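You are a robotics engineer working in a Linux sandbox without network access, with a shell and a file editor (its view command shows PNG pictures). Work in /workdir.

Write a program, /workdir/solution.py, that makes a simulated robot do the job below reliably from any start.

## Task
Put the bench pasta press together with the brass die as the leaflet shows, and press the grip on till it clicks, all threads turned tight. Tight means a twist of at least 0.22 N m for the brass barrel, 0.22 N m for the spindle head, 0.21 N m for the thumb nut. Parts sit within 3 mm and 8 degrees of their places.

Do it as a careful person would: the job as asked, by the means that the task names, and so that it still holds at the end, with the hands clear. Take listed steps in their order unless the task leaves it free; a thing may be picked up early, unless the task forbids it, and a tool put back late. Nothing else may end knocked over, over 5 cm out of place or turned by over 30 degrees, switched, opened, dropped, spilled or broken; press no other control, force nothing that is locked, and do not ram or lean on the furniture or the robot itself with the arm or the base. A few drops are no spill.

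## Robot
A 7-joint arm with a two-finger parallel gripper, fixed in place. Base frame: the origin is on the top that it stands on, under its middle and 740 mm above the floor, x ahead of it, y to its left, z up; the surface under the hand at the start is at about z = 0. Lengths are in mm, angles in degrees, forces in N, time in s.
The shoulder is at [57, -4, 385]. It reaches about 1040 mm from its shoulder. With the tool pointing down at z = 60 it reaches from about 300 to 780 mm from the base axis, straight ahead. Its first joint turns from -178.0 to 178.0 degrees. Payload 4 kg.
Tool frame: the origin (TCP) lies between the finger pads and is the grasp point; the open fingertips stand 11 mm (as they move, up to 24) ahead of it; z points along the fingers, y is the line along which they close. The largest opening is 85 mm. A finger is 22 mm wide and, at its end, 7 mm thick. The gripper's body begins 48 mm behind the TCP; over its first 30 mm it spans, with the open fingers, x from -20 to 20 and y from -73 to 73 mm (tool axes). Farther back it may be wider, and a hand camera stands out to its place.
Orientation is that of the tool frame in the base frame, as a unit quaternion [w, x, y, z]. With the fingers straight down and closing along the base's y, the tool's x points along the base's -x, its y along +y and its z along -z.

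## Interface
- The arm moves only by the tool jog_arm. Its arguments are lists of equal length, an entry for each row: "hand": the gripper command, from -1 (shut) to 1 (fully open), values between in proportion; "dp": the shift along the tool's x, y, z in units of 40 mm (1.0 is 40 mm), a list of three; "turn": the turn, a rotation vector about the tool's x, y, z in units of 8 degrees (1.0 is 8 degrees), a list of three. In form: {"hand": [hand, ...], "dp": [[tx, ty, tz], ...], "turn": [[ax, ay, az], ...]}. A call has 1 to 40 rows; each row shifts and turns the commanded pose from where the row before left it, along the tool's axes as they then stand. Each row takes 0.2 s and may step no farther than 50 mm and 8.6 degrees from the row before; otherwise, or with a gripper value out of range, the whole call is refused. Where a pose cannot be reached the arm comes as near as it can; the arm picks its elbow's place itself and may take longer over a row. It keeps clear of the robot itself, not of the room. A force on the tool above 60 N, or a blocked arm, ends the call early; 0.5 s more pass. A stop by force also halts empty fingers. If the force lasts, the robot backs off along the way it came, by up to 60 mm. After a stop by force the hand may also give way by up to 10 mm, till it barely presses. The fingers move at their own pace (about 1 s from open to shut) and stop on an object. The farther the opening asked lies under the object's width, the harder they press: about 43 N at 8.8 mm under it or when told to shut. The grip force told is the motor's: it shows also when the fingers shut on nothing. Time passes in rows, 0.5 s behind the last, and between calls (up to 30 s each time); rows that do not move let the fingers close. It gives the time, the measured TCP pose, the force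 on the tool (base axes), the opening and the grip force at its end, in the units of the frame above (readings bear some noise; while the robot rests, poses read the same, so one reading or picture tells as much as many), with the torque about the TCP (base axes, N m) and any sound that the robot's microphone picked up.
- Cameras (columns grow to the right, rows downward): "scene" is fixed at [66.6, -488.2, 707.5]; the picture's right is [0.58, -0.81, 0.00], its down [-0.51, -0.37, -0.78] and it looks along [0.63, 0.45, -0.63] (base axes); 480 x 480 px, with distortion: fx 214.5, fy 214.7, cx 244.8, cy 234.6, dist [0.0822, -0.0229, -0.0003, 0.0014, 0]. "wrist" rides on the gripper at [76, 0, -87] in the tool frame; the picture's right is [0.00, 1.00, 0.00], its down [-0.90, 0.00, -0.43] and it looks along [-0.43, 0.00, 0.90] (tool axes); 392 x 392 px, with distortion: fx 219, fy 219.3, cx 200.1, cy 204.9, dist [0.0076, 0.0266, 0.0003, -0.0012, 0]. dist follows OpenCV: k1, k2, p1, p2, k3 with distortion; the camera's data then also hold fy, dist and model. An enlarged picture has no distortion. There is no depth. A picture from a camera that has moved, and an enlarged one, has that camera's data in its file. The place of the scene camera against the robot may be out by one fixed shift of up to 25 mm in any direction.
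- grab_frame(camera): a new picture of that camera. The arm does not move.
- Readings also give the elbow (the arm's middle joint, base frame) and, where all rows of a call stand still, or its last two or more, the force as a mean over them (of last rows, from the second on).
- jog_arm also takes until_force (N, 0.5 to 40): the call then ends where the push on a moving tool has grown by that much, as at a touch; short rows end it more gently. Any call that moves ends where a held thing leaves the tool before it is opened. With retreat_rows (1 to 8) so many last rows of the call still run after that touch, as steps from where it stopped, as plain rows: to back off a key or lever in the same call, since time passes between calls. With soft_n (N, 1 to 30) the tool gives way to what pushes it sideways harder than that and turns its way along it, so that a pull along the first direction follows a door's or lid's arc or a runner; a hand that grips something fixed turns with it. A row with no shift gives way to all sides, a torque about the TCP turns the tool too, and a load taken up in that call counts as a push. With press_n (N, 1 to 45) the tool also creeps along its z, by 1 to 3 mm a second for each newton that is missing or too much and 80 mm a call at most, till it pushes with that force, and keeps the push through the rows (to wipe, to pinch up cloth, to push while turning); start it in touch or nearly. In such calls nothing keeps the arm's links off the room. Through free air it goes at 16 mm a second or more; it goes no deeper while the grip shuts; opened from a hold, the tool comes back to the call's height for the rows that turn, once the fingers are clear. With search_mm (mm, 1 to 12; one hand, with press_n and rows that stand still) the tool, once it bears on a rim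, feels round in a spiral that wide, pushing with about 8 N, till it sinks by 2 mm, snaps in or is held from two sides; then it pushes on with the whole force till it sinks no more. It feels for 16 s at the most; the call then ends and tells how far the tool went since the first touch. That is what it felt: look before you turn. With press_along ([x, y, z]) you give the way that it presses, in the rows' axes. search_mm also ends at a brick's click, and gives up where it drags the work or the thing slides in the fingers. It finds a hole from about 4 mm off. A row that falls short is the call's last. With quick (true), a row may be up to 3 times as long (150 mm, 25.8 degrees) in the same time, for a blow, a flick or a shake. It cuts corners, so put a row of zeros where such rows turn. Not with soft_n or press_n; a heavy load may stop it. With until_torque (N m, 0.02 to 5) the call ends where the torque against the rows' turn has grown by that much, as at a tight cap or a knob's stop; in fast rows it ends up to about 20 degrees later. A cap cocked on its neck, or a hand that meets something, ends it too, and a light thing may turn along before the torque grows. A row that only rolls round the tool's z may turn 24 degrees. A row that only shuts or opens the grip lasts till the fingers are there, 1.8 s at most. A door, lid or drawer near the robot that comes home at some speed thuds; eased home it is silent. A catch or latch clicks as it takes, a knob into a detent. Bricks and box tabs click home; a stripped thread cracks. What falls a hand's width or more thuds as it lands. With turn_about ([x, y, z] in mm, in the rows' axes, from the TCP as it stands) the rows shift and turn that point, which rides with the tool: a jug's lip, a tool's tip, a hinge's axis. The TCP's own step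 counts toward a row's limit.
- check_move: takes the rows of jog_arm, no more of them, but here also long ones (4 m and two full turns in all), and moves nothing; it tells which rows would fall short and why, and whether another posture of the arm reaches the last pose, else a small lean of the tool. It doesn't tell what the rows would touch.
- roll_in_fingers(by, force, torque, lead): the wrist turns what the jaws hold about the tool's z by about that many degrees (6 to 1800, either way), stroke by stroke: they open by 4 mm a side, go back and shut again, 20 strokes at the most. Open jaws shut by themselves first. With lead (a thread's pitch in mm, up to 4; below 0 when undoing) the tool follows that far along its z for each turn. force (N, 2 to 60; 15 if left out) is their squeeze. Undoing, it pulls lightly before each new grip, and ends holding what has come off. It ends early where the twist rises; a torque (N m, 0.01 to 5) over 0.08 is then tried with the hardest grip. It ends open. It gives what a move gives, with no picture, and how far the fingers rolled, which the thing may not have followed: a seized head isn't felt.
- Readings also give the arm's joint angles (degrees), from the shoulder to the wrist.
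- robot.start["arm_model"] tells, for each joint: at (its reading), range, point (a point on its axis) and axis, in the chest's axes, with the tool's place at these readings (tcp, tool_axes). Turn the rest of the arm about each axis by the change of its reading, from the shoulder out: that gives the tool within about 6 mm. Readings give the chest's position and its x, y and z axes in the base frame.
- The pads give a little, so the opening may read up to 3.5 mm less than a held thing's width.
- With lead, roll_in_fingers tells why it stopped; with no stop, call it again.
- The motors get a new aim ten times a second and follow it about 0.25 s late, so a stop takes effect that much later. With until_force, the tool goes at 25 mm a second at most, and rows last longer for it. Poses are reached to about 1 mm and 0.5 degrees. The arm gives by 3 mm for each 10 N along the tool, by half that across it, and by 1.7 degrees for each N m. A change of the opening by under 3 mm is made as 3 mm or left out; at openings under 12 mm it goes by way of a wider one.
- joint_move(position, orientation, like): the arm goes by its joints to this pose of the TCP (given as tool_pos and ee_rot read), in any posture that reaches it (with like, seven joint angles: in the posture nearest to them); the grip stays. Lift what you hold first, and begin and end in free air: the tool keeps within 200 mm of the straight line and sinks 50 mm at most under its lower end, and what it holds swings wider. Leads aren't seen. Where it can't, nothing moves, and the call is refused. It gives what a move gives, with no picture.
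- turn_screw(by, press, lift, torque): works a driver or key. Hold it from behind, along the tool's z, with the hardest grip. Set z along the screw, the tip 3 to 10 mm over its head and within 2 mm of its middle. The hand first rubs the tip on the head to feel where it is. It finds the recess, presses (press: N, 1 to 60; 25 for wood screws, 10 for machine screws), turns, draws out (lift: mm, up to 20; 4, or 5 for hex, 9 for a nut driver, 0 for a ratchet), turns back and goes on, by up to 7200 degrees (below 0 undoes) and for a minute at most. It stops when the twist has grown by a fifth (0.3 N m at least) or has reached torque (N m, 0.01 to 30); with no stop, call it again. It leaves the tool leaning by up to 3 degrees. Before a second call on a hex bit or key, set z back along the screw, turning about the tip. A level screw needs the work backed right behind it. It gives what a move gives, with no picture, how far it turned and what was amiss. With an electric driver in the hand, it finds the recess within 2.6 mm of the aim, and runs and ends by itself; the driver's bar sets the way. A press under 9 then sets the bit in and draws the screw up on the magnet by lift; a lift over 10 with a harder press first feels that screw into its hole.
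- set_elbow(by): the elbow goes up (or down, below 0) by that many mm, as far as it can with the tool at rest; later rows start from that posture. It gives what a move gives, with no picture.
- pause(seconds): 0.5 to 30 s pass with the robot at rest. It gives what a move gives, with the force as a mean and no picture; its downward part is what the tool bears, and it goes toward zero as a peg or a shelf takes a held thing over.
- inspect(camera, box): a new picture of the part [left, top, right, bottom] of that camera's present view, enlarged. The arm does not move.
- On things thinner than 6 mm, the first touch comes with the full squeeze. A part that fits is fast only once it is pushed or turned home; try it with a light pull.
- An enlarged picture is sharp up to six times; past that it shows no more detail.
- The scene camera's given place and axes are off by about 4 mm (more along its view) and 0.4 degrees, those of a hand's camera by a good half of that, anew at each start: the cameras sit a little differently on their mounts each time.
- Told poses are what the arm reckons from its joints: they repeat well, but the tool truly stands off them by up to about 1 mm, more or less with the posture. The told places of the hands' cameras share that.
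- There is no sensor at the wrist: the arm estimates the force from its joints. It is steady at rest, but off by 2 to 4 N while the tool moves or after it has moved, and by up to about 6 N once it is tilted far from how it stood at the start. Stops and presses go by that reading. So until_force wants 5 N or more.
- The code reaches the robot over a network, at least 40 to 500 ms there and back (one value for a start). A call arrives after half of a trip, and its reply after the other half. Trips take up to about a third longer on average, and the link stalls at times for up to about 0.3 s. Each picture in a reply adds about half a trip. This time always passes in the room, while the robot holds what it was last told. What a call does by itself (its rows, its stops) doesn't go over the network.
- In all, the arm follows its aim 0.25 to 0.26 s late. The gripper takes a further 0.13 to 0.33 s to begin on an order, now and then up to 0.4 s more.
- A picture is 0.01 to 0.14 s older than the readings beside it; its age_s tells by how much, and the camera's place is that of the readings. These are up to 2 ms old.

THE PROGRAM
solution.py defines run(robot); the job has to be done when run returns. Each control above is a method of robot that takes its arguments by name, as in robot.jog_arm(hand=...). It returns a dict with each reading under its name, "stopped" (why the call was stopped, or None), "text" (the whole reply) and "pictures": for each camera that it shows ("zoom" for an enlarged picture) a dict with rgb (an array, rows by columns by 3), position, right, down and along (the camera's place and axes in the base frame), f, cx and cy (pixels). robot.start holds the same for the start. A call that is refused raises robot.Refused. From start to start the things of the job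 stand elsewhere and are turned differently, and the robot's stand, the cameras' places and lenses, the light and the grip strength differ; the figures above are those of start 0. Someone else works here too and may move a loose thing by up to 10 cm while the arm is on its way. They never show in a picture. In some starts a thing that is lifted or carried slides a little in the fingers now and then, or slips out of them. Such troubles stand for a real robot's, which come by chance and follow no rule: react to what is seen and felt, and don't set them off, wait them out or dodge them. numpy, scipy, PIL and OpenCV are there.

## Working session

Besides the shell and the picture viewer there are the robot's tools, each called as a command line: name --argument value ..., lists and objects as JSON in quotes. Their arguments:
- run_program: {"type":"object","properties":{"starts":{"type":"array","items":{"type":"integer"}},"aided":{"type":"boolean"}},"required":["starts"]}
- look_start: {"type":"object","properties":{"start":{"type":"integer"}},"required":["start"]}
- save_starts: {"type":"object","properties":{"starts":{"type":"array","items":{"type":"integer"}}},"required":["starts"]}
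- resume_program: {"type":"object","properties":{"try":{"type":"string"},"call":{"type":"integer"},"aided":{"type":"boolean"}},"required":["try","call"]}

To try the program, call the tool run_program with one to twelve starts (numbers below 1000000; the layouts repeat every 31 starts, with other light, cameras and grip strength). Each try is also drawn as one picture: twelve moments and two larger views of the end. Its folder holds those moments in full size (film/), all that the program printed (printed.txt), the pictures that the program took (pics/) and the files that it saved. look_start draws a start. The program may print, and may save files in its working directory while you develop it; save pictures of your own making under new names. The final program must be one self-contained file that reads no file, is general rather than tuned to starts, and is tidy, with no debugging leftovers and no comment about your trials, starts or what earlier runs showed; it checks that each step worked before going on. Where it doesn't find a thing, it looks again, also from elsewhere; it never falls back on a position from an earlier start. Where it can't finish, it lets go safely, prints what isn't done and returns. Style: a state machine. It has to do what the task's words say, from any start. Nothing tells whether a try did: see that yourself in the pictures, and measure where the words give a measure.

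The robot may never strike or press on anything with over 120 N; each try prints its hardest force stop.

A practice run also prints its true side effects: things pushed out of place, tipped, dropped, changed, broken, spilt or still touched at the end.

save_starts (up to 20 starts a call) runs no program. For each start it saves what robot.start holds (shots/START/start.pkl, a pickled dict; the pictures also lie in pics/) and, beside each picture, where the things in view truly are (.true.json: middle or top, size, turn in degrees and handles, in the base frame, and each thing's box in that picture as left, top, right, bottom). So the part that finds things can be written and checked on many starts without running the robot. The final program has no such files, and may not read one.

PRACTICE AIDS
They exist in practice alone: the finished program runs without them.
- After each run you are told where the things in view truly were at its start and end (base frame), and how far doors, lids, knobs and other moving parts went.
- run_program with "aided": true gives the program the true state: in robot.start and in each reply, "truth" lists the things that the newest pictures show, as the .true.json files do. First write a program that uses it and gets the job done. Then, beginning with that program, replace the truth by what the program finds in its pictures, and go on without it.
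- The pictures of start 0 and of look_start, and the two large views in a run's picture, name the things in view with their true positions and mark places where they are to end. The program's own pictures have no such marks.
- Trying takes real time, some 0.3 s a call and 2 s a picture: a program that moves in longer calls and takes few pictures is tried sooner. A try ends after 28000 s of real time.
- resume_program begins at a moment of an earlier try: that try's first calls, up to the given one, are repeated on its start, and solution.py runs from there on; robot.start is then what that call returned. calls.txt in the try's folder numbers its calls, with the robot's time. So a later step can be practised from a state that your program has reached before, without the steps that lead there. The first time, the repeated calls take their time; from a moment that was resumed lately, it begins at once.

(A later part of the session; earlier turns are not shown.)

```bash
cd /workdir; cat src/00_head.py src/10_shapes.py src/20_kit.py
```

```text
"""Puts the bench pasta press together: die, barrel, piston, spindle head, crank, nut, grip.

Lengths are in mm and angles in degrees. A pose is a 4 x 4 matrix in the base frame.
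"""
import math
from dataclasses import dataclass
from functools import cache

import cv2
import numpy as np
from scipy.spatial.transform import Rotation as Rot

X, Y, Z = np.eye(3)


# ---------------------------------------------------------------- poses

def unit(v):
    v = np.asarray(v, float)
    return v / np.maximum(np.linalg.norm(v, axis=-1, keepdims=True), 1e-9)


def wrap(angle, period=360):
    return (angle + period / 2) % period - period / 2


def turn(axis, angle):
    return Rot.from_rotvec(unit(axis) * math.radians(angle)).as_matrix()


def heading(angle):
    return np.array([math.cos(math.radians(angle)), math.sin(math.radians(angle)), 0.0])


def bearing(v):
    return math.degrees(math.atan2(v[1], v[0]))


def angle_between(a, b):
    return math.degrees(math.acos(np.clip(unit(a) @ unit(b), -1, 1)))


def axes_from(z, x):
    """Axes with the given z, their x as near to the given one as can be."""
    z = unit(z)
    x = unit(x - z * (z @ x))
    return np.column_stack([x, np.cross(z, x), z])


def pose(place=(0, 0, 0), axes=None):
    T = np.eye(4)
    T[:3, 3] = place
    if axes is not None:
        T[:3, :3] = axes
    return T


def about(point, rotation):
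    """The motion that turns the world about a point."""
    return pose(point - rotation @ point, rotation)


def inverse(T):
    return np.linalg.inv(T)


def carry(T, points):
    return points @ T[:3, :3].T + T[:3, 3]


def gap(A, B):
    """How far apart two poses are, in mm and in degrees."""
    swing = Rot.from_matrix(A[:3, :3].T @ B[:3, :3]).magnitude()
    return np.linalg.norm(A[:3, 3] - B[:3, 3]), math.degrees(swing)


def twist(x):
    """The pose for a shift x[:3] and a rotation vector x[3:] in degrees."""
    return pose(x[:3], Rot.from_rotvec(np.radians(x[3:])).as_matrix())


def spread_over(length, spacing):
    """Evenly spaced fractions of a length."""
    count = max(1, round(length / spacing))
    return (np.arange(count) + 0.5) / count


# ---------------------------------------------------------------- solids

class Lathe:
    """A solid of revolution; its profile runs anticlockwise through (radius, height) corners."""

    CELL = 0.25
    hollow = False

    def __init__(self, profile, x=0.0):
        self.profile = np.array(profile, float)
        self.origin = np.array([x, 0.0, 0.0])
        self.steps = np.roll(self.profile, -1, 0) - self.profile
        self.normals = unit(self.steps[:, ::-1] * [1, -1])
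        self.low = np.array([0.0, self.profile[:, 1].min() - 2])
        self.high = self.profile.max(0) + 2
        self.table = self._distance_table()

    def _distance_table(self):
        ranges = [np.arange(a, b + self.CELL, self.CELL) for a, b in zip(self.low, self.high)]
        grid = np.stack(np.meshgrid(*ranges, indexing="ij"), -1)
        nearest = np.full(grid.shape[:2], np.inf)
        inside = np.zeros(grid.shape[:2], bool)
        for corner, step in zip(self.profile, self.steps):
            if corner[0] == 0 and step[0] == 0:
                continue
            offset = grid - corner
            share = np.clip(offset @ step / (step @ step), 0, 1)
            nearest = np.minimum(nearest, np.linalg.norm(offset - share[..., None] * step, axis=-1))
            if step[1]:
                level = (offset[..., 1] >= 0) != (offset[..., 1] >= step[1])
                inside ^= level & (offset[..., 0] < offset[..., 1] * step[0] / step[1])
        return np.where(inside, -nearest, nearest)

    def distance(self, points):
        r = np.hypot(points[..., 0] - self.origin[0], points[..., 1])
        z = points[..., 2]
        r_in, z_in = np.minimum(r, self.high[0]), np.clip(z, self.low[1], self.high[1])
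        near = self.table[(r_in / self.CELL + 0.5).astype(int), ((z_in - self.low[1]) / self.CELL + 0.5).astype(int)]
        beyond = np.hypot(r - r_in, z - z_in)
        return np.where(beyond > 0, np.hypot(near - 2, beyond + 2), near)

    def edges(self, eye, spacing):
        """Points and tangents of the rims and flanks that may show from the eye."""
        eye = eye - self.origin
        far, side = math.hypot(eye[0], eye[1]) + 1e-6, math.atan2(eye[1], eye[0])
        rows = []
        for corner, step, normal, before in zip(self.profile, self.steps, self.normals, np.roll(self.normals, 1, 0)):
            r, z = corner
            if r > 0:
                angles = 2 * np.pi * spread_over(2 * np.pi * r, spacing)
                sight = np.column_stack([far * np.cos(angles - side) - r, np.full(len(angles), eye[2] - z)])
                front, front_before = sight @ normal > 0, sight @ before > 0
                shown = front | front_before if normal @ before < 0.8 else front != front_before
                rows += [(a, r, z, 0, 1, 0) for a in angles[shown]]
            length = math.hypot(*step)
            if normal[0] > 0.1 and length > spacing / 2:
                graze = (r - normal[1] * (eye[2] - z) / normal[0]) / far
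                if abs(graze) < 1:
                    rows += [(side + sign * math.acos(graze), r + s * step[0], z + s * step[1], step[0], 0, step[1])
                             for sign in (-1, 1) for s in spread_over(length, spacing)]
        angle, r, z, outward, around, upward = np.reshape(rows, (-1, 6)).T
        c, s = np.cos(angle), np.sin(angle)
        tangents = np.column_stack([outward * c - around * s, outward * s + around * c, upward])
        return np.column_stack([r * c, r * s, z]) + self.origin, unit(tangents)

    def hulls(self):
        """Sets of points whose convex hulls together cover the solid."""
        ring = np.array([heading(a) for a in range(0, 360, 20)])
        return [np.vstack([ring * r + Z * z for r, z in (corner, corner + step)]) + self.origin
                for corner, step in zip(self.profile, self.steps) if step[1] > 0]


class Block:
    """A box between two corners; a hollow one is cut out of the solids before it."""

    def __init__(self, low, high, hollow=False):
        self.middle = (np.array(low, float) + high) / 2
        self.half = np.abs(np.array(high, float) - low) / 2
        self.hollow = hollow

    def distance(self, points):
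        x, y, z = (np.abs(points[..., k] - self.middle[k]) - self.half[k] for k in range(3))
        outside = np.sqrt(np.maximum(x, 0) ** 2 + np.maximum(y, 0) ** 2 + np.maximum(z, 0) ** 2)
        return outside + np.minimum(np.maximum(np.maximum(x, y), z), 0)

    def edges(self, eye, spacing):
        points, tangents = [], []
        for k in range(3):
            along = 2 * spread_over(2 * self.half[k], spacing) - 1
            for signs in ((0, 1, 1), (0, 1, -1), (0, -1, 1), (0, -1, -1)):
                corner = np.roll(signs, k)
                if self.hollow or np.any((eye - self.middle) * corner > self.half):
                    points.append(self.middle + self.half * (corner + np.outer(along, np.eye(3)[k])))
                    tangents.append(np.tile(np.eye(3)[k], (len(along), 1)))
        return np.vstack(points), np.vstack(tangents)

    def hulls(self):
        return [self.middle + self.half * (2 * np.array(list(np.ndindex(2, 2, 2))) - 1)]


class Shape:
    """The solids of one kind of thing, in its own frame, with its colour."""

    def __init__(self, name, colour, *solids):
        self.name, self.colour, self.solids = name, colour, solids
        self.hulls = [hull for solid in solids if not solid.hollow for hull in solid.hulls()]
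        self.corners = np.vstack(self.hulls)
        self.middle = (self.corners.min(0) + self.corners.max(0)) / 2
        self.height = self.corners[:, 2].max()
        self.radius = np.linalg.norm(self.corners - self.middle, axis=1).max()

    def distance(self, points):
        result = np.inf
        for solid in self.solids:
            d = solid.distance(points)
            result = np.maximum(result, -d) if solid.hollow else np.minimum(result, d)
        return result


@dataclass(eq=False)
class Thing:
    """A shape at a pose."""

    shape: Shape
    pose: np.ndarray

    @property
    def place(self):
        return self.pose[:3, 3]

    @property
    def axis(self):
        return self.pose[:3, 2]

    @property
    def middle(self):
        return carry(self.pose, self.shape.middle)

    def moved(self, motion):
        return Thing(self.shape, motion @ self.pose)

    def distance(self, points, within=0.0):
        """Distances to the surface; those over `within` may come out too small."""
        offset = points - self.middle
        result = np.sqrt(np.einsum("...i,...i", offset, offset)) - self.shape.radius
        near = result < within
        result[near] = self.shape.distance(carry(inverse(self.pose), points[near]))
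        return result


def outline(things, eye, spacing):
    """Points and tangents of the edges of some things that they do not hide from the eye."""
    points, tangents = [], []
    for thing in things:
        local_eye = carry(inverse(thing.pose), eye)
        for solid in thing.shape.solids:
            p, t = solid.edges(local_eye, spacing)
            points.append(carry(thing.pose, p))
            tangents.append(t @ thing.pose[:3, :3].T)
    points, tangents = np.vstack(points), np.vstack(tangents)
    depth = min(2 * sum(thing.shape.radius for thing in things), 200)
    steps = np.append([0.8, 1.6], np.arange(3, depth, max(2.5, spacing / 2)))
    rays = points[:, None] + unit(eye - points)[:, None] * steps[:, None]
    seen = np.all([thing.distance(rays).min(1) > -0.25 for thing in things], axis=0)
    return points[seen], tangents[seen]


# ---------------------------------------------------------------- the kit
# Each part's z points up as it is mounted, from its underside.

RING = Lathe([(22, 70), (42, 70), (42, 88), (30.2, 88), (30.2, 99), (29, 100), (23, 100), (22, 99)])
STAND = Shape(
    "stand", "red", RING,
    Block((-16.5, 63, 10), (16.5, 95, 85)), Block((-16, 36, 70), (16, 68, 85)), Block((-60, 40, 0), (60, 124, 10)))
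DIE_PROFILE = [(0, 0), (19.6, 0), (21.7, 2.4), (21.7, 6), (26.5, 6), (26.5, 17), (25.5, 18), (0, 18)]
DIE = Shape("brass die", "brass", Lathe(DIE_PROFILE))
SPARE_DIE = Shape("blue die", "blue", Lathe(DIE_PROFILE))
BARREL = Shape("brass barrel", "brass", Lathe([
    (32.7, 0), (35.8, 0), (35.8, 28), (27.4, 28), (27.4, 95), (26.4, 96), (24.2, 96), (24.2, 24), (31, 24), (31, 1.6)]))
PISTON = Shape("piston", "white", Lathe([
    (0, 0), (21.5, 0), (23.5, 2), (23.5, 19), (22.5, 20), (9, 20), (9, 41.2), (8.2, 42), (0, 42)]))
HEAD = Shape("spindle head", "brass", Lathe([
    (0, 12), (28.2, 12), (28.2, 1.6), (29.7, 0), (32.4, 0), (32.4, 16), (31, 17.5), (19.8, 17.5), (19.8, 37.6),
    (7, 37.6), (7, 66), (10.5, 66), (10.5, 70.7), (3, 70.7), (3, 91.7), (0, 91.7)]))
SQUARE = Shape("spindle's square", "steel", Block((-5.8, -5.8, 70.7), (5.8, 5.8, 79)))
CRANK_THROW = 88.0
CRANK = Shape(
    "crank arm", "steel",
    Block((-16, -12, 0), (100, 12, 10)), Block((-6.2, -6.2, -0.01), (6.2, 6.2, 10.01), hollow=True),
    Lathe([(0, 10), (4, 10), (4, 27), (3, 28), (0, 28)], x=CRANK_THROW))
NUT = Shape("thumb nut", "black", Lathe([(3.4, 0), (6.9, 0), (6.9, 7), (13.8, 7), (13.8, 19), (3.4, 19)]))
GRIP = Shape("wooden grip", "beech", Lathe([
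    (0, 20), (4.3, 20), (4.3, 1), (5.6, 0), (11, 0), (11.1, 20), (13.5, 36), (12.9, 47), (11.3, 50.5), (9, 52), (0, 52)]))
REST = Shape(
    "crank rest", "walnut",
    Block((-34, -24, 0), (-22, 24, 12)), Block((22, -24, 0), (34, 24, 12)), Block((-24, -8, 0), (24, 8, 4)))
LEAFLET = Shape("leaflet", "white", Block((-210, 0, 0), (210, 2, 327)))
LEAFLET_LEAN = 36
ROBOT_MOUNT = Shape(
    "robot's mount", "black",
    Block((-112, -135, 0), (112, 210, 102)), Block((-100, 130, 0), (-30, 200, 1100)), Block((10, -50, 0), (110, 50, 330)))
```

```bash
cd /workdir; cat src/30_fit.py src/40_kin.py
```

```text
# ---------------------------------------------------------------- measuring in pictures

class View:
    """A picture without distortion, with its camera's pose and what blocks its sight."""

    def __init__(self, rgb, focal, centre, camera):
        self.rgb, self.focal, self.centre, self.camera = rgb, focal, np.array(centre, float), camera
        self.lab = cv2.cvtColor(rgb.astype(np.float32) / 255, cv2.COLOR_RGB2Lab) * np.float32([1, 1.5, 1.5])
        self.blocked = np.zeros(rgb.shape[:2], np.uint8)
        self._slopes = {}

    @property
    def eye(self):
        return self.camera[:3, 3]

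    def project(self, points):
        local = carry(inverse(self.camera), points)
        return self.centre + self.focal * local[..., :2] / np.maximum(local[..., 2:], 1.0)

    def on_level(self, pixels, height):
        """Where the rays through some pixels meet a level plane."""
        flat = (np.asarray(pixels, float) - self.centre) / self.focal
        rays = flat @ self.camera[:3, :2].T + self.camera[:3, 2]
        return self.eye + rays * (height - self.eye[2]) / np.minimum(rays[..., 2:], -0.05)

    def scale(self, point):
        """Pixels per mm at a point."""
        return self.focal / max((point - self.eye) @ self.camera[:3, 2], 1.0)

    def cover(self, things, border=0):
        """The mask of the pixels that some things cover."""
        mask = np.zeros(self.rgb.shape[:2], np.uint8)
        for thing in things:
            for hull in thing.shape.hulls:
                pixels = np.clip(self.project(carry(thing.pose, hull)), -2e4, 2e4)
                cv2.fillConvexPoly(mask, cv2.convexHull(np.round(pixels).astype(np.int32)), 1)
        return cv2.dilate(mask, np.ones((2 * border + 1,) * 2, np.uint8))

    def shows(self, pixels, blocked):
        limit = np.array(blocked.shape[::-1]) - 3
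        cells = np.clip(np.round(pixels), 0, limit).astype(int)
        return np.all((pixels > 2) & (pixels < limit), axis=1) & (blocked[cells[:, 1], cells[:, 0]] == 0)

    def slopes(self, blur):
        """The colour gradients along x and y, in units of the picture's usual gradient."""
        if blur not in self._slopes:
            smooth = cv2.GaussianBlur(self.lab, (0, 0), blur)
            dx, dy = cv2.Scharr(smooth, -1, 1, 0) / 32, cv2.Scharr(smooth, -1, 0, 1) / 32
            usual = np.percentile(np.sqrt((dx ** 2 + dy ** 2).sum(2)), 40) + 0.05
            self._slopes[blur] = dx / usual, dy / usual
        return self._slopes[blur]

    def trace(self, things, spacing, blocked):
        """The things' visible edge points, their pixels and their normals in the picture."""
        points, tangents = outline(things, self.eye, spacing)
        pixels = self.project(points)
        along = unit(self.project(points + 0.1 * tangents) - pixels)
        shown = self.shows(pixels, blocked)
        return points[shown], pixels[shown], (along[:, ::-1] * [1, -1])[shown]

    def edges_across(self, pixels, normals, reach, blur):
        """Offsets and strengths (0 to 1) of the edges that cross each pixel's normal."""
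        offsets = np.arange(-reach - 1, reach + 2, dtype=float)
        at = (pixels[:, None] + offsets[:, None] * normals[:, None]).astype(np.float32)
        dx, dy = (cv2.remap(d, at, None, cv2.INTER_CUBIC) for d in self.slopes(blur))
        nx, ny = normals.T[..., None, None]
        across, along = np.linalg.norm(dx * nx + dy * ny, axis=2), np.linalg.norm(dx * ny - dy * nx, axis=2)
        left, mid, right = across[:, :-2], across[:, 1:-1], across[:, 2:]
        peak = (mid > left) & (mid >= right)
        clear = np.maximum(mid - 1.5 * along[:, 1:-1] - 1, 0)
        shift = 0.5 * (right - left) / np.maximum(2 * mid - left - right, 1e-6)
        return offsets[1:-1] + peak * shift, peak * clear / (clear + 2)


def edge_rows(view, things, frame, blocked, width):
    """For one view: how each edge point moves with the things and with the camera, and the edges near it, in mm."""
    scale = view.scale(frame[:3, 3])
    points, pixels, normals = view.trace(things, max(5 / scale, 0.7 * width), blocked)
    if not len(points):
        return None
    local = carry(inverse(view.camera), points)
    pull = np.column_stack([normals, -(normals * local[:, :2]).sum(1) / local[:, 2]])
    pull *= view.focal / local[:, 2:] / scale
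    in_frame = pull @ view.camera[:3, :3].T @ frame[:3, :3]
    rows = np.hstack([in_frame, np.radians(np.cross(carry(inverse(frame), points), in_frame)),
                      -pull, -np.radians(np.cross(local, pull))])
    width_px = max(width * scale, 0.8)
    blur = 1.0 if width_px < 4 else 2.0
    offsets, strengths = view.edges_across(pixels, normals, math.ceil(3 * width_px), blur)
    return rows, offsets / scale, strengths, width_px / scale


@dataclass
class Fit:
    """The motion that lays things on their edges, the share of edges found, and the camera's own correction."""

    motion: np.ndarray
    score: float
    camera: np.ndarray


def fit(things, views, frame, slack, reach, hiders=(), camera_slack=(0, 0)):
    """Moves things as one body till their edges lie on those of the views.

    `slack` gives the likely shifts and turns along the axes of `frame`; `reach` how far off the edges may be.
    """
    give = np.maximum(np.concatenate([slack, np.repeat(camera_slack, 3)]), 1e-4)
    stiffness = np.diag(1 / give ** 2)
    blocked = [view.blocked | view.cover(hiders, 4) for view in views]
    finest = max(0.2, 0.8 / max(view.scale(frame[:3, 3]) for view in views))
    rounds = max(1, math.ceil(math.log(max(reach / finest, 1), 1.7)))
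    result, total = Fit(np.eye(4), 0.0, np.eye(4)), np.zeros(12)
    for width in [*np.geomspace(max(reach, finest), finest, rounds + 1), finest]:
        moved, pivot = [thing.moved(result.motion) for thing in things], result.motion @ frame
        data = [edge_rows(view, moved, pivot, mask, width) for view, mask in zip(views, blocked)]
        data = [d for d in data if d is not None]
        if sum(len(d[0]) for d in data) < 12:
            return Fit(np.eye(4), 0.0, np.eye(4))
        step = np.zeros(12)
        for _ in range(6):
            A, b, found = stiffness.copy(), -stiffness @ total, []
            for rows, offsets, strengths, sigma in data:
                weights = strengths * np.exp(-0.5 * ((offsets - (rows @ step)[:, None]) / sigma) ** 2)
                found.append(np.minimum(weights.max(1) * 3, 1))
                weights /= (weights.sum(1, keepdims=True) + 0.15) * len(rows) / 100 * max(sigma, 0.3) ** 2
                A += rows.T @ (rows * weights.sum(1, keepdims=True))
                b += rows.T @ (weights * offsets).sum(1)
            step = np.linalg.solve(A, b)
        total += step
        result = Fit(pivot @ twist(step[:6]) @ inverse(frame), np.concatenate(found).mean(),
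                     result.camera @ twist(step[6:]))
        for view in views:
            view.camera = view.camera @ twist(step[6:])
    return result


# ---------------------------------------------------------------- the arm as a model

class Kinematics:
    """The arm's forward and inverse kinematics, for many postures at once."""

    def __init__(self, start):
        model = start["arm_model"]
        chest = np.array(start["chest position"])
        self.home = np.array(model["at"])
        self.low, self.high = np.array(model["range"]).T
        self.points = np.array(model["point"]) + chest
        self.axes = np.array([unit(a) for a in model["axis"]])
        self.tcp = np.array(model["tcp"]) + chest
        self.tool = Rot.from_matrix(np.array(model["tool_axes"]).T).as_matrix()
        _, tool, joints, _ = self.forward(np.zeros((1, 7)))
        self.upright_tool = tool[0]
        self.shoulder = np.append(joints[0, 0, :2], joints[0, 1, 2])
        self.upper = joints[0, 3, 2] - joints[0, 1, 2]
        self.fore = joints[0, 5, 2] - joints[0, 3, 2]
        self.hand = np.linalg.norm(self.tcp - self.points[5])

    def forward(self, q):
        """Tool places, tool axes, joint places and joint axes for postures q."""
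        turn = np.tile(np.eye(3), (len(q), 1, 1))
        shift = np.zeros((len(q), 3))
        joints, axes = [], []
        for point, axis, angle in zip(self.points, self.axes, np.radians(q - self.home).T):
            joints.append(turn @ point + shift)
            axes.append(turn @ axis)
            turn = turn @ Rot.from_rotvec(angle[:, None] * axis).as_matrix()
            shift = joints[-1] - turn @ point
        return turn @ self.tcp + shift, turn @ self.tool, np.stack(joints, 1), np.stack(axes, 1)

    def tools(self, q):
        T = np.tile(np.eye(4), (len(q), 1, 1))
        T[:, :3, 3], T[:, :3, :3] = self.forward(q)[:2]
        return T

    def polish(self, q, p, R, rounds=4):
        """The postures nearest to q that reach the poses, and which of them truly do."""
        for _ in range(rounds + 1):
            at, tool, joints, axes = self.forward(q)
            error = np.hstack([(p - at) / 300, Rot.from_matrix(R @ tool.transpose(0, 2, 1)).as_rotvec()])
            J = np.concatenate([np.cross(axes, at[:, None] - joints) / 300, axes], 2)
            step = J @ np.linalg.solve(J.transpose(0, 2, 1) @ J + 1e-4 * np.eye(6), error[..., None])
            q = q + np.clip(np.degrees(step[..., 0]), -20, 20)
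        return q, np.abs(error).max(1) < 2e-3

    def margin(self, q):
        return np.minimum(q - self.low, self.high - q)

    def strain(self, q):
        """How awkward postures are: joints near their ends, the elbow far out, the wrist or the arm straight."""
        tight = np.maximum(1 - self.margin(q) / 22, 0)
        return (3 * (tight ** 2).sum(1) + (q[:, 2] / 90) ** 2 + (q[:, 1] < 0)
                + np.maximum(1 - np.abs(q[:, 5]) / 20, 0) + np.maximum(1 - q[:, 3] / 35, 0))

    def postures(self, tools, swivels=(0, -18, 18, -36, 36)):
        """All postures that reach the tool poses, with the index of the pose of each."""
        tools = np.reshape(tools, (-1, 4, 4))
        p, R = tools[:, :3, 3], tools[:, :3, :3]
        reach = p - self.hand * R[:, :, 2] - self.shoulder
        span = np.linalg.norm(reach, axis=1)
        index = np.repeat(np.flatnonzero((span < self.upper + self.fore - 2) & (span > 230)), len(swivels))
        if not len(index):
            return np.zeros((0, 7)), index
        reach, span = reach[index], span[index]
        swivel = np.resize(np.radians(swivels), len(index))
        bend = np.arccos((span ** 2 - self.upper ** 2 - self.fore ** 2) / (2 * self.upper * self.fore))
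        rise = np.arcsin(self.fore * np.sin(bend) / span)
        aim = np.column_stack([np.arctan2(reach[:, 1], reach[:, 0]), np.arccos(reach[:, 2] / span), swivel])
        upper = Rot.from_euler("ZYZ", aim) * Rot.from_euler("Y", -rise[:, None])
        wrist = (upper * Rot.from_euler("Y", bend[:, None])).inv() * Rot.from_matrix(R[index] @ self.upright_tool.T)
        both = lambda r: [r.as_euler("ZYZ", degrees=True) * [1, s, 1] + [t, 0, t] for s, t in ((1, 0), (-1, 180))]
        q = np.vstack([np.column_stack([a, np.degrees(bend), b]) for a in both(upper) for b in both(wrist)])
        q = wrap(q * [1, 1, -1, 1, -1, 1, -1])
        index = np.tile(index, 4)
        facing = np.abs(q[:, 2]) < 100
        q, index = q[facing], index[facing]
        q, good = self.polish(q, p[index], R[index])
        q = wrap(q)
        good &= self.margin(q).min(1) > 2
        return q[good], index[good]
```

```bash
cd /workdir; cat src/45_space.py src/50_arm.py src/60_plan.py
```

```text
WIDEST = 85.0
PAD_LENGTH = 37.5
PAD_WIDTH = 22.0


def fingertip(opening):
    """How far the fingertips stand ahead of the TCP at an opening."""
    return math.sqrt(57.15 ** 2 - (opening / 2 - 5.1) ** 2) - 32.8


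@cache
def hand_balls(opening):
    """Balls (x, y, z, radius) that fill out the hand and its cameras, in the tool frame."""
    y, tip = opening / 2, fingertip(opening)
    elbow = (57 + opening / 14, -64 - opening / 3.5)
    fourfold = [((x, y + 3.5, tip - 3), (x, y + 3.5, tip - 34), 3.5) for x in (2.7, 8)] + [
        ((2, y + 8, tip - 11), (2, y + 8, tip - 40), 6),
        ((9, y + 7.6, tip - 43), (9, y + 25, tip - 49), 7),
        ((8, y + 25, tip - 49), (8, *elbow), 7.5),
        ((13, y + 6, tip - 55), (13, 12.7, -80), 7.5),
        ((6, 10, -62), (6, 28, -84), 15)]
    rods = [(np.multiply(a, m), np.multiply(b, m), r) for a, b, r in fourfold
            for m in ((1, 1, 1), (1, -1, 1), (-1, 1, 1), (-1, -1, 1))]
    rods += [((0, 0, -128), (0, 0, -240), 41), ((0, 0, -250), (0, 0, -310), 50),
             ((-25, 0, -112), (25, 0, -112), 16), ((-42, -7, -95), (-42, 7, -95), 16), ((-42, 0, -110), (-42, 0, -112), 19),
             ((78, -10, -99), (78, 10, -99), 21), ((50, 0, -115), (52, 0, -115), 14), ((58, -32, -152), (58, 32, -152), 21)]
    return np.vstack([np.column_stack([np.linspace(a, b, n), np.full(n, r)]) for a, b, r in rods
                      for n in [math.ceil(math.dist(a, b) / max(1.1 * r, 8)) + 1]])


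def fingers(tool, opening):
    """The hand as it stands in its own camera's way."""
    y, tip = opening / 2, fingertip(opening)
    blocks = [Block((-17, -40, -100), (17, 40, -47))]
    for side in (-1, 1):
        blocks += [Block((-11, side * y, tip - PAD_LENGTH), (11, side * (y + 7), tip)),
                   Block((-8, side * y, tip - 45), (8, side * (y + 14), tip - 6)),
                   Block((-15, side * y, -90), (15, side * (y + 32), tip - 37)),
                   Block((-20, side * max(y - 16, 0), -90), (20, side * (y + 40), tip - 50))]
    return Thing(Shape("fingers", "black", *blocks), tool)


def clearance(centres, radii, things, within=30.0):
    """For each set of balls, the least room to some things, counted up to `within`."""
    room = np.full(len(centres), within)
    for thing in things:
        room = np.minimum(room, (thing.distance(centres, within + radii) - radii).min(1))
    return room


def place_balls(tools, balls):
    return balls[:, :3] @ tools[:, :3, :3].transpose(0, 2, 1) + tools[:, None, :3, 3]


def hand_room(tools, opening, things, table=True):
    """For each tool pose, the hand's least room to some things and to the table."""
    balls = hand_balls(opening)
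    centres = place_balls(np.reshape(tools, (-1, 4, 4)), balls)
    room = clearance(centres, balls[:, 3], things)
    leeway = np.where(balls[:, 3] < 6.5, 1.5, -3.0)
    return np.minimum(room, (centres[..., 2] - balls[:, 3] + leeway).min(1)) if table else room


def arm_room(model, q, things):
    """For each posture, the least room round the elbow and the forearm."""
    joints = model.forward(q)[2]
    chain = [joints[:, a] + s * (joints[:, b] - joints[:, a])
             for a, b, shares in ((1, 3, (0.5, 0.75)), (3, 5, np.linspace(0, 1, 7))) for s in shares]
    centres = np.stack(chain, 1)
    return np.minimum(clearance(centres, 55.0, things), centres[..., 2].min(1) - 55)


def self_room(model, q):
    """For each posture, about how much room the hand has to the upper arm."""
    p, R, joints, _ = model.forward(q)
    centres = p[:, None] + np.array([[0, 0, 20], [0, 0, -100], [55, 0, -110], [0, 0, -220]]) @ R.transpose(0, 2, 1)
    link = joints[:, 3, None] - joints[:, 1, None]
    offset = centres - joints[:, 1, None]
    share = np.clip((offset * link).sum(2) / (link ** 2).sum(2), 0, 1)
    return np.linalg.norm(offset - share[..., None] * link, axis=2).min(1) - 110


class Router:
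    """Finds ways through joint space that keep the arm and what it holds off the things about."""

    ROOM = 25.0

    def __init__(self, model, things, opening, held=None):
        self.model, self.things = model, things
        self.balls = hand_balls(opening)
        if held is not None:
            skin = carry(held.pose, held.shape.corners[::3])
            self.balls = np.vstack([self.balls, np.column_stack([skin, np.full(len(skin), 3.0)])])

    def room(self, q):
        centres, radii = place_balls(self.model.tools(q), self.balls), self.balls[:, 3]
        return np.min([clearance(centres, radii, self.things), (centres[..., 2] - radii).min(1),
                       arm_room(self.model, q, self.things), self_room(self.model, q)], axis=0)

    def clear(self, a, b):
        """Whether the straight way from a to b is free; next to its ends it may be as tight as they are."""
        q = np.linspace(a, b, int(np.abs(b - a).max() / 2) + 3)
        room = self.room(q)
        way = np.append(0, np.cumsum(np.linalg.norm(np.diff(self.model.forward(q)[0], axis=0), axis=1)))
        need = np.minimum(np.minimum(room[0] + 0.1 * way, room[-1] + 0.1 * (way[-1] - way)) - 2, self.ROOM)
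        return bool(np.all(room >= need))

    def raised(self, q, by):
        """A posture near q with the hand higher and, if need be, nearer to the base."""
        p, R = self.model.forward(q[None])[:2]
        for inward in (0, 0.4, 0.8):
            up, good = self.model.polish(q[None], p + by * (Z - inward * unit(p * [1, 1, 0])), R, 8)
            if good[0] and self.model.margin(up).min() > 1:
                return up[0]
        return None

    def route(self, a, b):
        """The postures to pass on the way from a to b, or None."""
        if self.clear(a, b):
            return [b]
        outs, ins = [a], [b]
        for by in (50, 110, 190, 280):
            for ends, others in ((outs, ins), (ins, outs)):
                up = self.raised(ends[0], by)
                if up is None or not self.clear(ends[0], up):
                    continue
                ends.append(up)
                for other in others:
                    if self.clear(up, other):
                        vias = [up, other] if ends is outs else [other, up]
                        return [q for q in vias if q is not a and q is not b] + [b]
        for shoulder, elbow in ((10, 75), (0, 50)):
            high = [np.array([q[0], shoulder, 0, elbow, *q[4:]]) for q in (outs[-1], ins[-1])]
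            stops = [outs[-1], *high, ins[-1]]
            if all(self.clear(p, q) for p, q in zip(stops, stops[1:])):
                return [q for q in stops if q is not a and q is not b] + [b]
        return None


# ---------------------------------------------------------------- the arm itself

DEBUG=True
KNOWN=('text','t','tool_pos','ee_rot','wrist_force','torque','opening','grip_force','joint angles','elbow',"joints allow a turn about the tool's z of",'chest position','chest axes','truth','pictures')
class Setback(Exception):
    """A step did not go as planned."""


class Arm:
    """Moves the robot, and takes pictures with the hand's camera."""

    ROW_TIME = 0.2

    def __init__(self, robot):
        self.robot = robot
        self.reading = robot.start
        self.model = Kinematics(robot.start)
        self.asked_opening = WIDEST
        self.aim = self.tool
        self.lens = robot.start["pictures"]["wrist"]
        self.told_mount = inverse(self.tool) @ self.camera_of(self.lens)
        self.mount_error = np.eye(4)

    @staticmethod
    def camera_of(picture):
        axes = np.column_stack([picture["right"], picture["down"], picture["along"]])
        return pose(picture["position"], Rot.from_matrix(axes).as_matrix())

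    @property
    def tool(self):
        w, x, y, z = self.reading["ee_rot"]
        return pose(self.reading["tool_pos"], Rot.from_quat([x, y, z, w]).as_matrix())

    @property
    def joints(self):
        return np.array(self.reading["joint angles"])

    @property
    def opening(self):
        return self.reading["opening"]

    @property
    def force(self):
        return np.array(self.reading["wrist_force"])

    @property
    def mount(self):
        """The camera's pose in the tool frame."""
        return self.told_mount @ self.mount_error

    def call(self, control, **arguments):
        """Runs one of the robot's controls; gives the reason why it was stopped, if it was."""
        try:
            self.reading = getattr(self.robot, control)(**arguments)
        except self.robot.Refused as refusal:
            raise Setback(f"{control} was refused: {refusal}") from refusal
        if DEBUG: print('>>',control,{k:v for k,v in arguments.items() if k not in('hand','dp','turn','like','position','orientation')},self.reading['t'],self.reading['tool_pos'],self.reading['wrist_force'],self.reading['torque'],self.reading['opening'],self.reading['grip_force'],{k:v for k,v in self.reading.items() if k not in KNOWN and v is not None},[l for l in self.reading['text'].split('\n') if l.split(':')[0] not in self.reading])
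        return self.reading["stopped"]

    def jog(self, steps, **options):
        """Runs rows, each given as a shift in mm and a rotation vector in degrees along the tool's axes."""
        steps = np.reshape(steps, (-1, 6))
        hand = float(np.clip(2 * self.asked_opening / WIDEST - 1, -1, 1))
        for first in range(0, len(steps), 40):
            rows = steps[first:first + 40]
            stopped = self.call("jog_arm", hand=[hand] * len(rows), dp=(rows[:, :3] / 40).tolist(),
                                turn=(rows[:, 3:] / 8).tolist(), **options)
            if stopped or "press_n" in options:
                self.aim = self.tool
            else:
                for row in rows:
                    self.aim = self.aim @ twist(row)
            if stopped:
                return stopped
        return None

    def glide(self, goal, speed=100.0, **options):
        """Goes to a tool pose in a straight line."""
        change = inverse(self.aim) @ goal
        swing = Rot.from_matrix(change[:3, :3]).as_rotvec(degrees=True)
        far, wide = gap(self.aim, goal)
        count = max(1, math.ceil(far / (speed * self.ROW_TIME)), math.ceil(wide / 6))
        steps = [np.append(change[:3, 3] @ Rot.from_rotvec(swing * k / count, degrees=True).as_matrix(), swing) / count
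                 for k in range(count)]
        return self.jog(steps, **options)

    def set_opening(self, opening):
        self.asked_opening = float(np.clip(opening, 0, WIDEST))
        self.jog(np.zeros((3, 6)))

    def swing(self, goal, q):
        """Goes by the joints to a tool pose, in the posture q."""
        x, y, z, w = Rot.from_matrix(goal[:3, :3]).as_quat().tolist()
        stopped = self.call("joint_move", position=goal[:3, 3].tolist(), orientation=[w, x, y, z], like=q.tolist())
        self.aim = self.tool if stopped else goal
        if stopped:
            raise Setback(f"the arm was stopped on its way: {stopped}")

    def follow(self, stops):
        """Passes through postures, in legs short enough for the tool to keep near a straight line."""
        start = self.joints
        for stop in stops:
            for legs in range(1, 9):
                path = self.model.forward(np.linspace(start, stop, 8 * legs + 1))[0]
                pieces = [path[8 * k:8 * k + 9] for k in range(legs)]
                if all(np.linalg.norm(p - np.linspace(p[0], p[-1], 9), axis=1).max() < 120
                       and p[:, 2].min() > min(p[0, 2], p[-1, 2]) - 25 for p in pieces):
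                    break
            for q in np.linspace(start, stop, legs + 1)[1:]:
                self.swing(self.model.tools(q[None])[0], q)
            start = stop

    def picture(self, point=None, radius=None):
        """A view from the hand's camera: all that it sees, or enlarged round a point."""
        size = np.array(self.lens["rgb"].shape[1::-1])
        middle, half = size / 2, size.min() / 2 - 1
        if point is not None:
            local = carry(inverse(self.tool @ self.mount), point)
            scale = self.lens["f"] / max(local[2], 30)
            half = np.clip(radius * scale, size.min() / 12, half)
            middle = np.clip([self.lens["cx"], self.lens["cy"]] + scale * local[:2], half, size - 1 - half)
        box = [int(round(v)) for v in (*(middle - half), *(middle + half))]
        shot = self.robot.inspect(camera="wrist", box=box)["pictures"]["zoom"]
        view = View(shot["rgb"], shot["f"], (shot["cx"] - 0.5, shot["cy"] - 0.5), self.camera_of(shot) @ self.mount_error)
        view.blocked = view.cover([fingers(self.tool, self.opening)], border=round(2 + shot["f"] / 150))
        return view


# ---------------------------------------------------------------- planning grasps

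STAND_OFF = 55.0
LIFT = 30.0


@dataclass(eq=False)
class Hold:
    """The tool's pose in a part's frame, with the width between the pads."""

    tool: np.ndarray
    width: float
    cost: float = 0.0

    def spun(self, angle):
        return Hold(pose(axes=turn(Z, angle)) @ self.tool, self.width, self.cost)


def hold_at(point, width, bite, pitch=0.0):
    """The hold with a point `bite` behind the fingertips, the tool leaning by `pitch` from the part's axis."""
    axes = turn(Y, pitch) @ axes_from(-Z, -X)
    return Hold(pose(point - axes[:, 2] * (fingertip(width) - bite), axes), width)


def round_holds(shape, seats, balance):
    """The sound holds on a round part; a seat is a stretch (low, high, width) that the pads can bear on."""
    part, holds = [Thing(shape, pose(Z * 1000))], []
    for low, high, width in seats:
        line = np.arange(low + 0.5, high)[:, None] * Z
        for pitch in range(-130, 131, 10):
            for bite in (2, 5, 8, 12, 17):
                found = []
                for height in np.linspace(low + 2, high - 2, max(3, int(high - low) // 4)):
                    hold = hold_at(Z * height, width, bite, pitch)
                    x, _, z = carry(inverse(hold.tool), line).T
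                    behind = fingertip(width) - z
                    depth = np.min([PAD_WIDTH / 2 - np.abs(x), behind, PAD_LENGTH - behind], axis=0)
                    contact = line[depth > 0.5, 2]
                    if len(contact) >= 8 and depth.max() >= 4:
                        hold.cost = 12 / len(contact) + 3 / depth.max() + abs(contact.mean() - balance) / 60
                        found.append(hold)
                if found:
                    tools = part[0].pose @ np.array([hold.tool for hold in found])
                    free = hand_room(tools, width + 4, part) > 1
                    for back in (0, 15, 30):
                        free &= hand_room(tools @ pose(-Z * back), min(width + 12, WIDEST), part) > 3
                    found = [hold for hold, ok in zip(found, free) if ok]
                    holds += {min(found, key=lambda hold: hold.cost), found[len(found) // 2], found[-1]} if found else []
    return holds


@dataclass
class Reach:
    """A way to take hold of a thing or to let go of it."""

    tool: np.ndarray
    posture: np.ndarray
    opening: float
    cost: float


@dataclass
class Transfer:
    """How a part is taken, and the pose that it is brought to."""

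    hold: Hold
    take: Reach
    goal: np.ndarray
    cost: float


def lean_cost(tools):
    """Nothing for a tool that points down, one for a level one."""
    return (1 + tools[..., 2, 2]) ** 2


class Planner:
    """Chooses grasps and set-downs that the arm can reach among the things about."""

    def __init__(self, model, things):
        self.model, self.things = model, things

    def reaches(self, tools, width, spare=(22, 11)):
        """For each tool pose the best Reach, or None; the hand must be able to back out of it and to rise from it."""
        tools = np.reshape(tools, (-1, 4, 4))
        result = [None] * len(tools)
        live = np.flatnonzero(hand_room(tools, width, []) > 3.5)
        room, opening = np.full(len(live), -np.inf), np.zeros(len(live))
        for extra in spare:
            wide = min(width + extra, WIDEST)
            ways = [tools[live] @ pose(-Z * back) for back in (0, STAND_OFF / 2, STAND_OFF)]
            ways.append(pose(Z * LIFT) @ tools[live])
            free = np.min([hand_room(way, wide, self.things, table=False) for way in ways], axis=0)
            free[hand_room(tools[live], wide, []) < 3.5] = -np.inf
            better = (room < 6) & (free > room + 1)
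            room[better], opening[better] = free[better], wide
        live, opening, room = live[room > 2], opening[room > 2], room[room > 2]
        q, index = self.model.postures(tools[live])
        if not len(q):
            return result
        at = tools[live][index]
        strain = self.model.strain(q)
        for way in (at @ pose(-Z * STAND_OFF), pose(Z * LIFT) @ at):
            moved, good = self.model.polish(q, way[:, :3, 3], way[:, :3, :3], 3)
            good &= self.model.margin(moved).min(1) > 4
            strain = np.where(good, np.maximum(strain, self.model.strain(moved)), np.inf)
        strain[(arm_room(self.model, q, self.things) < 15) | (self_room(self.model, q) < 30)] = np.inf
        cost = strain + 1.5 * np.maximum(1 - room[index] / 14, 0) ** 2 + 0.3 * (opening[index] < width + 15)
        for k in np.argsort(-cost):
            if np.isfinite(cost[k]):
                result[live[index[k]]] = Reach(at[k], q[k], opening[index[k]], cost[k])
        return result

    def takes(self, thing, holds, spins):
        """The ways to take a thing, as (hold, reach) with the cheapest first; one for each of the holds."""
        found = []
        for width in {hold.width for hold in holds}:
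            tried = [(k, hold.spun(spin)) for k, hold in enumerate(holds) if hold.width == width for spin in spins]
            tools = thing.pose @ np.array([hold.tool for _, hold in tried])
            level = np.flatnonzero((np.abs(tools[:, 2, 1]) < 0.45) & (tools[:, 2, 2] < -0.1))
            for k, reach in zip(level, self.reaches(tools[level], width)):
                if reach:
                    reach.cost += tried[k][1].cost + 3 * reach.tool[2, 1] ** 2 + lean_cost(reach.tool)
                    found.append((*tried[k], reach))
        best = {}
        for k, hold, reach in sorted(found, key=lambda entry: entry[2].cost):
            best.setdefault(k, (hold, reach))
        return list(best.values())

    def set_down(self, hold, goals):
        """The best of some poses to leave a held part in, as (cost, pose), or None."""
        reaches = self.reaches(goals @ hold.tool, hold.width)
        costs = [reach.cost + lean_cost(reach.tool) if reach else np.inf for reach in reaches]
        best = int(np.argmin(costs))
        return (costs[best], goals[best]) if reaches[best] else None

    def transfer(self, takes, goals, tries=14):
        """The cheapest Transfer that begins with one of the takes and ends at one of the goals, or None."""
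        def tilt_cost(hold):
            tools = goals[::5] @ hold.tool
            free = hand_room(tools, min(hold.width + 11, WIDEST), self.things) > 2
            return lean_cost(tools[free]).min() if free.any() else np.inf

        bounds = [reach.cost + tilt_cost(hold) for hold, reach in takes]
        best = None
        for k in np.argsort(bounds)[:tries]:
            if bounds[k] >= (best.cost - 0.1 if best else np.inf):
                break
            hold, reach = takes[k]
            leave = self.set_down(hold, goals)
            if leave and (best is None or reach.cost + leave[0] < best.cost):
                best = Transfer(hold, reach, leave[1], reach.cost + leave[0])
        return best
```

```bash
cd /workdir; cat dev/t_common.py dev/t_m1.py dev/dv.py dev/pic.py dev/mont.py dev/log.sh dev/build.sh
```

```text
np.set_printoptions(precision=2,suppress=True,linewidth=200)
def ax(az,tilt): return axes_from(heading(az)*math.sin(math.radians(tilt))+Z*math.cos(math.radians(tilt)),heading(az+90))
def at(s,c,R): return Thing(s,pose(np.array(c)-R@s.middle,R))
I3=np.eye(3)
class X1:
    def __init__(s,robot):
        s.a=Arm(robot)
        s.W={t.shape:t for t in [Thing(STAND,pose([389.4,300,0])),at(DIE,[282,270,9],I3),at(PISTON,[148,403,21],I3),at(NUT,[641,144,9.5],I3),at(CRANK,[541,183,14],turn(Z,-12)),at(BARREL,[353,91.5,32.6],ax(-157,97.3)),at(HEAD,[494,320,19.3],ax(62,111.5)),at(GRIP,[749.5,199,12.5],ax(-35,86)),at(REST,[608,217,6],turn(Z,8)),
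           at(LEAFLET,[370,574,133],turn(Z,-4)@turn(X,-36)),Thing(ROBOT_MOUNT,np.eye(4))]}
        s.held=None
    def go(s,goals,need=5):
        a=s.a; goals=np.array(goals).reshape(-1,4,4)
        q,i=a.model.postures(goals); r=Router(a.model,list(s.W.values()),a.opening,s.held)
        ok=r.room(q)>need; q,i=q[ok],i[ok]
        for k in np.argsort(a.model.strain(q)+np.abs(q-a.joints).max(1)/200)[:4]:
            st=r.route(a.joints,q[k])
            if st:
                try: a.follow(st)
                except Setback as e: print('REFUSED',e); continue
                return i[k]
        raise Setback('no way')
    def calibrate(s):
        a=s.a; V=[]; st=s.W[STAND]
        for h,yaws in ((340,(60,240)),(170,(240,120,0))):
            for yaw in yaws:
                s.go(pose(st.place+Z*h,axes_from(-Z,heading(yaw+170)))); V.append(a.picture(st.place+Z*95,55 if h<200 else 70))
        r=fit([st],V,pose(st.place+Z*90),[5,5,0,0,0,2],4,camera_slack=(3,.4)); a.mount_error=r.camera; s.W[STAND]=st.moved(r.motion)
        print('CAL',r.score,r.camera.round(5).tolist(),s.W[STAND].place)
    def pick(s,shape,G,w,opening):
        a=s.a; t=s.W[shape]; a.set_opening(opening)
        G=np.array(G).reshape(-1,4,4); k=s.go(t.pose@G@pose(-Z*60)); G=G[k]
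        v=a.picture(t.middle,shape.radius*1.2); r=fit([t],[v],pose(t.middle),[4,4,.3,0,0,5],2.5); t=t.moved(r.motion); print('seen',shape.name,r.score,t.middle)
        a.glide(t.pose@G@pose(-Z*25)); a.glide(t.pose@G,25,until_force=10); a.set_opening(w-12); del s.W[shape]
        s.held=t.moved(inverse(a.tool)); a.glide(pose(Z*40)@a.aim); s.inhand()
    def inhand(s,v=None):
        a=s.a; t=s.held.moved(a.tool); v=v or a.picture(t.middle,t.shape.radius*1.3)
        r=fit([t],[v],pose(t.middle,a.tool[:3,:3]),[3,1,3,1,4,2],2); t=t.moved(r.motion); s.held=t.moved(inverse(a.tool)); print('inhand',round(r.score,2),s.held.place,s.held.axis*57.3); return t
def hold(h,pitch,bite,w,roll=0):
    R=turn(Z,roll)@turn(Y,pitch)@axes_from(-Z,-X)
    return pose(Z*h-R[:,2]*(fingertip(w)-bite),R)
SEATS={BARREL:([(28,96,54.8)],38),HEAD:([(17.5,37.6,39),(0,16,64.8)],24),GRIP:([(30,50,26.5)],30)}
def plan_up(model,W,shape,spot):
    t=W[shape]; t.pose[:3,:3]=axes_from(t.axis,Z)
    P=Planner(model,[v for k,v in W.items() if k is not shape])
    H=round_holds(shape,*SEATS[shape]); T=P.takes(t,H,[-20,-10,0,10,20,160,170,180,190,200])
    tr=P.transfer(T,np.array([pose(spot,turn(Z,k)) for k in range(0,360,15)]))
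    print(shape.name,len(H),len(T),tr and (tr.cost,tr.hold.width,tr.hold.cost,tr.hold.tool[:3,3],angle_between(tr.hold.tool[:3,2],-Z),angle_between(tr.take.tool[:3,2],-Z),tr.take.posture,tr.take.opening))
    return tr
def standup(x,shape,spot):
    a=x.a; tr=plan_up(a.model,x.W,shape,spot); w=tr.hold.width
    x.pick(shape,[tr.hold.tool],w,tr.take.opening)
    goals=[pose(spot,turn(Z,k))@inverse(x.held.pose) for k in range(0,360,15)]
    k=x.go([pose(Z*30)@tr.goal@inverse(x.held.pose)]); t=x.inhand()
    goal=pose(spot,axes_from(Z,t.pose[:3,0]))@inverse(x.held.pose)
    a.glide(pose(Z*8)@goal); a.glide(pose(-Z*5)@goal,10,until_force=6); print('set at',x.held.moved(a.tool).place)
    a.set_opening(min(85,w+24)); a.glide(a.aim@pose(-Z*70)); x.W[shape]=Thing(shape,pose(spot)); x.held=None
def hover(x,stack,top,gapz=15,yaws=range(0,360,30)):
    a=x.a
    k=x.go([pose(top+Z*gapz,turn(Z,k))@inverse(x.held.pose) for k in yaws],-2)
    v=a.picture(top+Z*(gapz/2+x.held.shape.height/4),max(45,x.held.shape.radius*1.3)); t=x.inhand(v)
    r=fit(stack,[v],pose(top),[2,2,.7,0,0,0],1.5,hiders=[t]); top2=carry(r.motion,top); print('target',round(r.score,2),top2,top2-top)
    return pose(top2,axes_from(Z,t.pose[:3,0]))@inverse(x.held.pose)
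def plan_mount(x,shape,place):
    t=x.W[shape]; t.pose[:3,:3]=axes_from(t.axis,Z)
    P=Planner(x.a.model,[v for k,v in x.W.items() if k is not shape])
    H=round_holds(shape,*SEATS[shape]); T=P.takes(t,H,[-20,-10,0,10,20,160,170,180,190,200])
    tr=P.transfer(T,np.array([pose(place,turn(Z,k)) for k in range(0,360,15)]))
    print(shape.name,len(H),len(T),tr and (tr.cost,tr.hold.width,tr.hold.cost,tr.hold.tool[:3,3],tr.hold.tool[2,:3],angle_between(tr.hold.tool[:3,2],-Z),angle_between(tr.take.tool[:3,2],-Z),tr.take.posture,tr.take.opening))
    return tr
def direct(x,shape,stack,top,depth):
    a=x.a; tr=plan_mount(x,shape,top); w=tr.hold.width
    x.pick(shape,[tr.hold.tool],w,tr.take.opening)
    g=hover(x,stack,top,yaws=[bearing(tr.goal[:3,0])])
    a.glide(pose(Z*4)@g); a.glide(pose(-Z*depth)@g,15,until_force=8); print('AT',x.held.moved(a.tool).place-top)
    a.jog(np.zeros((4,6)),press_n=8,press_along=(-a.tool[2,:3]).tolist()); print('AT',x.held.moved(a.tool).place-top)
    t=x.inhand(); print('AT',t.place-top,t.axis*57.3)
    a.set_opening(min(85,w+22)); x.held=None; a.glide(a.aim@pose(-Z*70))
    return look(x,Thing(shape,pose([top[0],top[1],t.place[2]])),stack)
def look(x,t,stack):
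    v=x.a.picture(t.middle-Z*10,t.shape.radius*1.2+10); r=fit([t],[v],pose(t.middle),[1,1,3,1,1,0],2); t=t.moved(r.motion); x.W[t.shape]=t
    r2=fit(stack,[v],pose(t.place),[1,1,1,0,0,0],1,hiders=[t])
    print('LOOK',t.shape.name,round(r.score,2),t.place,t.axis*57.3,'stack',round(r2.score,2),carry(r2.motion,t.place)-t.place); return t
def topgrasp(x,t,h,bite,w):
    a=x.a; G=[pose(t.place,turn(Z,k))@hold_at(Z*h,w,bite).tool for k in range(0,360,30)]
    k=x.go([pose(Z*55)@g for g in G]); a.glide(G[k],until_force=10)
def run(robot):
    x=X1(robot); a=x.a; x.calibrate(); c=x.W[STAND].place; st=[x.W[STAND]]
    x.pick(DIE,[hold(12,0,8,53,r) for r in range(0,360,30)],53,77)
    g=hover(x,st,c+Z*100); a.glide(pose(Z*4)@g); a.glide(pose(-Z*12)@g,10,until_force=8); print('die at',x.held.moved(a.tool).place-c)
    a.jog(np.zeros((3,6)),press_n=10); print('die at',x.held.moved(a.tool).place-c)
    a.set_opening(70); x.held=None; a.glide(pose(Z*60)@a.aim); st.append(look(x,Thing(DIE,pose(c+Z*94)),st))
    t=direct(x,BARREL,st,c+Z*112,30)
    topgrasp(x,Thing(BARREL,pose([c[0],c[1],t.place[2]])),80,12,55)
    look(x,t,st)
    a.call('roll_in_fingers',by=360,force=30,torque=.4,lead=2); look(x,t,st)
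    a.call('roll_in_fingers',by=1800,force=30,torque=.4,lead=2); look(x,Thing(BARREL,pose(c+Z*89)),st)
import sys,glob,json,time,pickle; sys.path[:0]=['/workdir','/workdir/dev']
from pic import load,mont
from lib import *
np.set_printoptions(precision=2,suppress=True,linewidth=160)
def mkview(P,corr=np.eye(4)):
    if isinstance(P,str): P=load(P)
    rgb=P['rgb']
    if 'dist' in P:
        K=np.array([[P['f'],0,P['cx']-.5],[0,P['fy'],P['cy']-.5],[0,0,1]]); K2=K.copy(); K2[1,1]=P['f']; rgb=cv2.undistort(rgb,K,np.array(P['dist']),None,K2)
    R=Rot.from_matrix(np.column_stack([P['right'],P['down'],P['along']])).as_matrix()
    return View(rgb,P['f'],(P['cx']-.5,P['cy']-.5),pose(P['position'],R)@corr)
def draw(v,things,s=1.2,sp=5,text=None,gamma=.8):
    im=cv2.resize((255*(v.rgb[...,::-1]/255.)**gamma).astype('u1'),None,fx=s,fy=s,interpolation=cv2.INTER_CUBIC)
    for g in things:
        g=g if isinstance(g,list) else [g]
        _,px,_=v.trace(g,sp/v.scale(g[-1].middle),v.blocked)
        for p in ((px+.5)*s-.5): cv2.circle(im,tuple(np.round(p*8).astype(int)),6,(0,255,0),-1,cv2.LINE_AA,3)
    if text: cv2.putText(im,text,(3,14),0,.45,(0,255,255),1)
    return im
import json,cv2,numpy as np,glob,sys
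sys.path.insert(0,'/workdir/dev')
from mont import mont
from base import *
def load(f):
    P=json.load(open(f[:-4]+'.json')); P={k:(np.array(v) if isinstance(v,list) else v) for k,v in P.items()}; P['rgb']=cv2.imread(f)[...,::-1].copy(); return P
def proj(P,W):
    q=(W-P['position'])@np.column_stack([P['right'],P['down'],P['along']]); x=q[...,0]/q[...,2]; y=q[...,1]/q[...,2]
    k=P.get('dist',np.zeros(5)); r2=x*x+y*y; d=1+k[0]*r2+k[1]*r2*r2
    return np.stack([P['cx']+P['f']*(x*d+2*k[2]*x*y+k[3]*(r2+2*x*x)),P['cy']+P.get('fy',P['f'])*(y*d+k[2]*(r2+2*y*y)+2*k[3]*x*y)],-1)
def ortho(P,o,ex,ey,xr,yr,res,grid,gamma=1):
    xs=np.arange(xr[0],xr[1],res); ys=np.arange(yr[1],yr[0],-res); X,Y=np.meshgrid(xs,ys)
    uv=proj(P,np.asarray(o)+X[...,None]*np.asarray(ex)+Y[...,None]*np.asarray(ey)).astype('f4')-.5
    im=cv2.remap(P['rgb'],uv[...,0],uv[...,1],cv2.INTER_CUBIC)[...,::-1]; im=(255*(im/255.)**gamma).astype('u1').copy(); ov=im.copy()
    for x in range(int(np.ceil(xr[0]/grid))*grid,xr[1],grid):
        u=int(round((x-xr[0])/res)); cv2.line(ov,(u,0),(u,9999),(0,255,0),1); cv2.putText(im,str(x),(u-8,len(ys)-4),0,.35,(0,255,255),1)
    for y in range(int(np.ceil(yr[0]/grid))*grid,yr[1],grid):
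        v=int(round((yr[1]-y)/res)); cv2.line(ov,(0,v),(9999,v),(0,255,0),1); cv2.putText(im,str(y),(2,v+3),0,.35,(0,255,255),1)
    return cv2.addWeighted(im,.8,ov,.2,0)
import sys,cv2,numpy as np
def mont(files,cols,out,scale=1.0,label=True):
    ims=[]
    for f in files:
        im=cv2.imread(f) if isinstance(f,str) else f
        im=cv2.resize(im,None,fx=scale,fy=scale,interpolation=cv2.INTER_CUBIC if scale>1 else cv2.INTER_AREA)
        if label and isinstance(f,str): cv2.putText(im,f.split('/')[-1][:-4],(3,14),0,.45,(0,255,255),1)
        ims.append(im)
    h=max(i.shape[0] for i in ims); w=max(i.shape[1] for i in ims)
    rows=(len(ims)+cols-1)//cols; M=np.zeros((rows*h,cols*w,3),np.uint8)
    for k,i in enumerate(ims): M[k//cols*h:k//cols*h+i.shape[0],k%cols*w:k%cols*w+i.shape[1]]=i
    cv2.imwrite(out,M)
if __name__=='__main__':
    mont(sys.argv[3:],int(sys.argv[1]),'/workdir/tmp/m.png',float(sys.argv[2]))
#!/bin/bash
d=${2:-$(ls -d /workdir/runs/* | tail -1)}; echo $d; grep -v '>> joint_move' $d/printed.txt | sed -E "s/, 'stopped in row [0-9]+': \"[^\"]*\"//; s/the force on the tool changed by as much as was asked; the commanded pose now lies on the row's line, as far along as the tool got/FORCE/; s/\{\} \[\]$//; s/'mean force'/mf/" | grep -v '^>> jog_arm {} [^{]*$' | cut -c1-${W:-520} | tail -n ${1:-40}
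#!/bin/bash
cd /workdir; cat src/*.py > lib.py; cat lib.py $@ > solution.py
```

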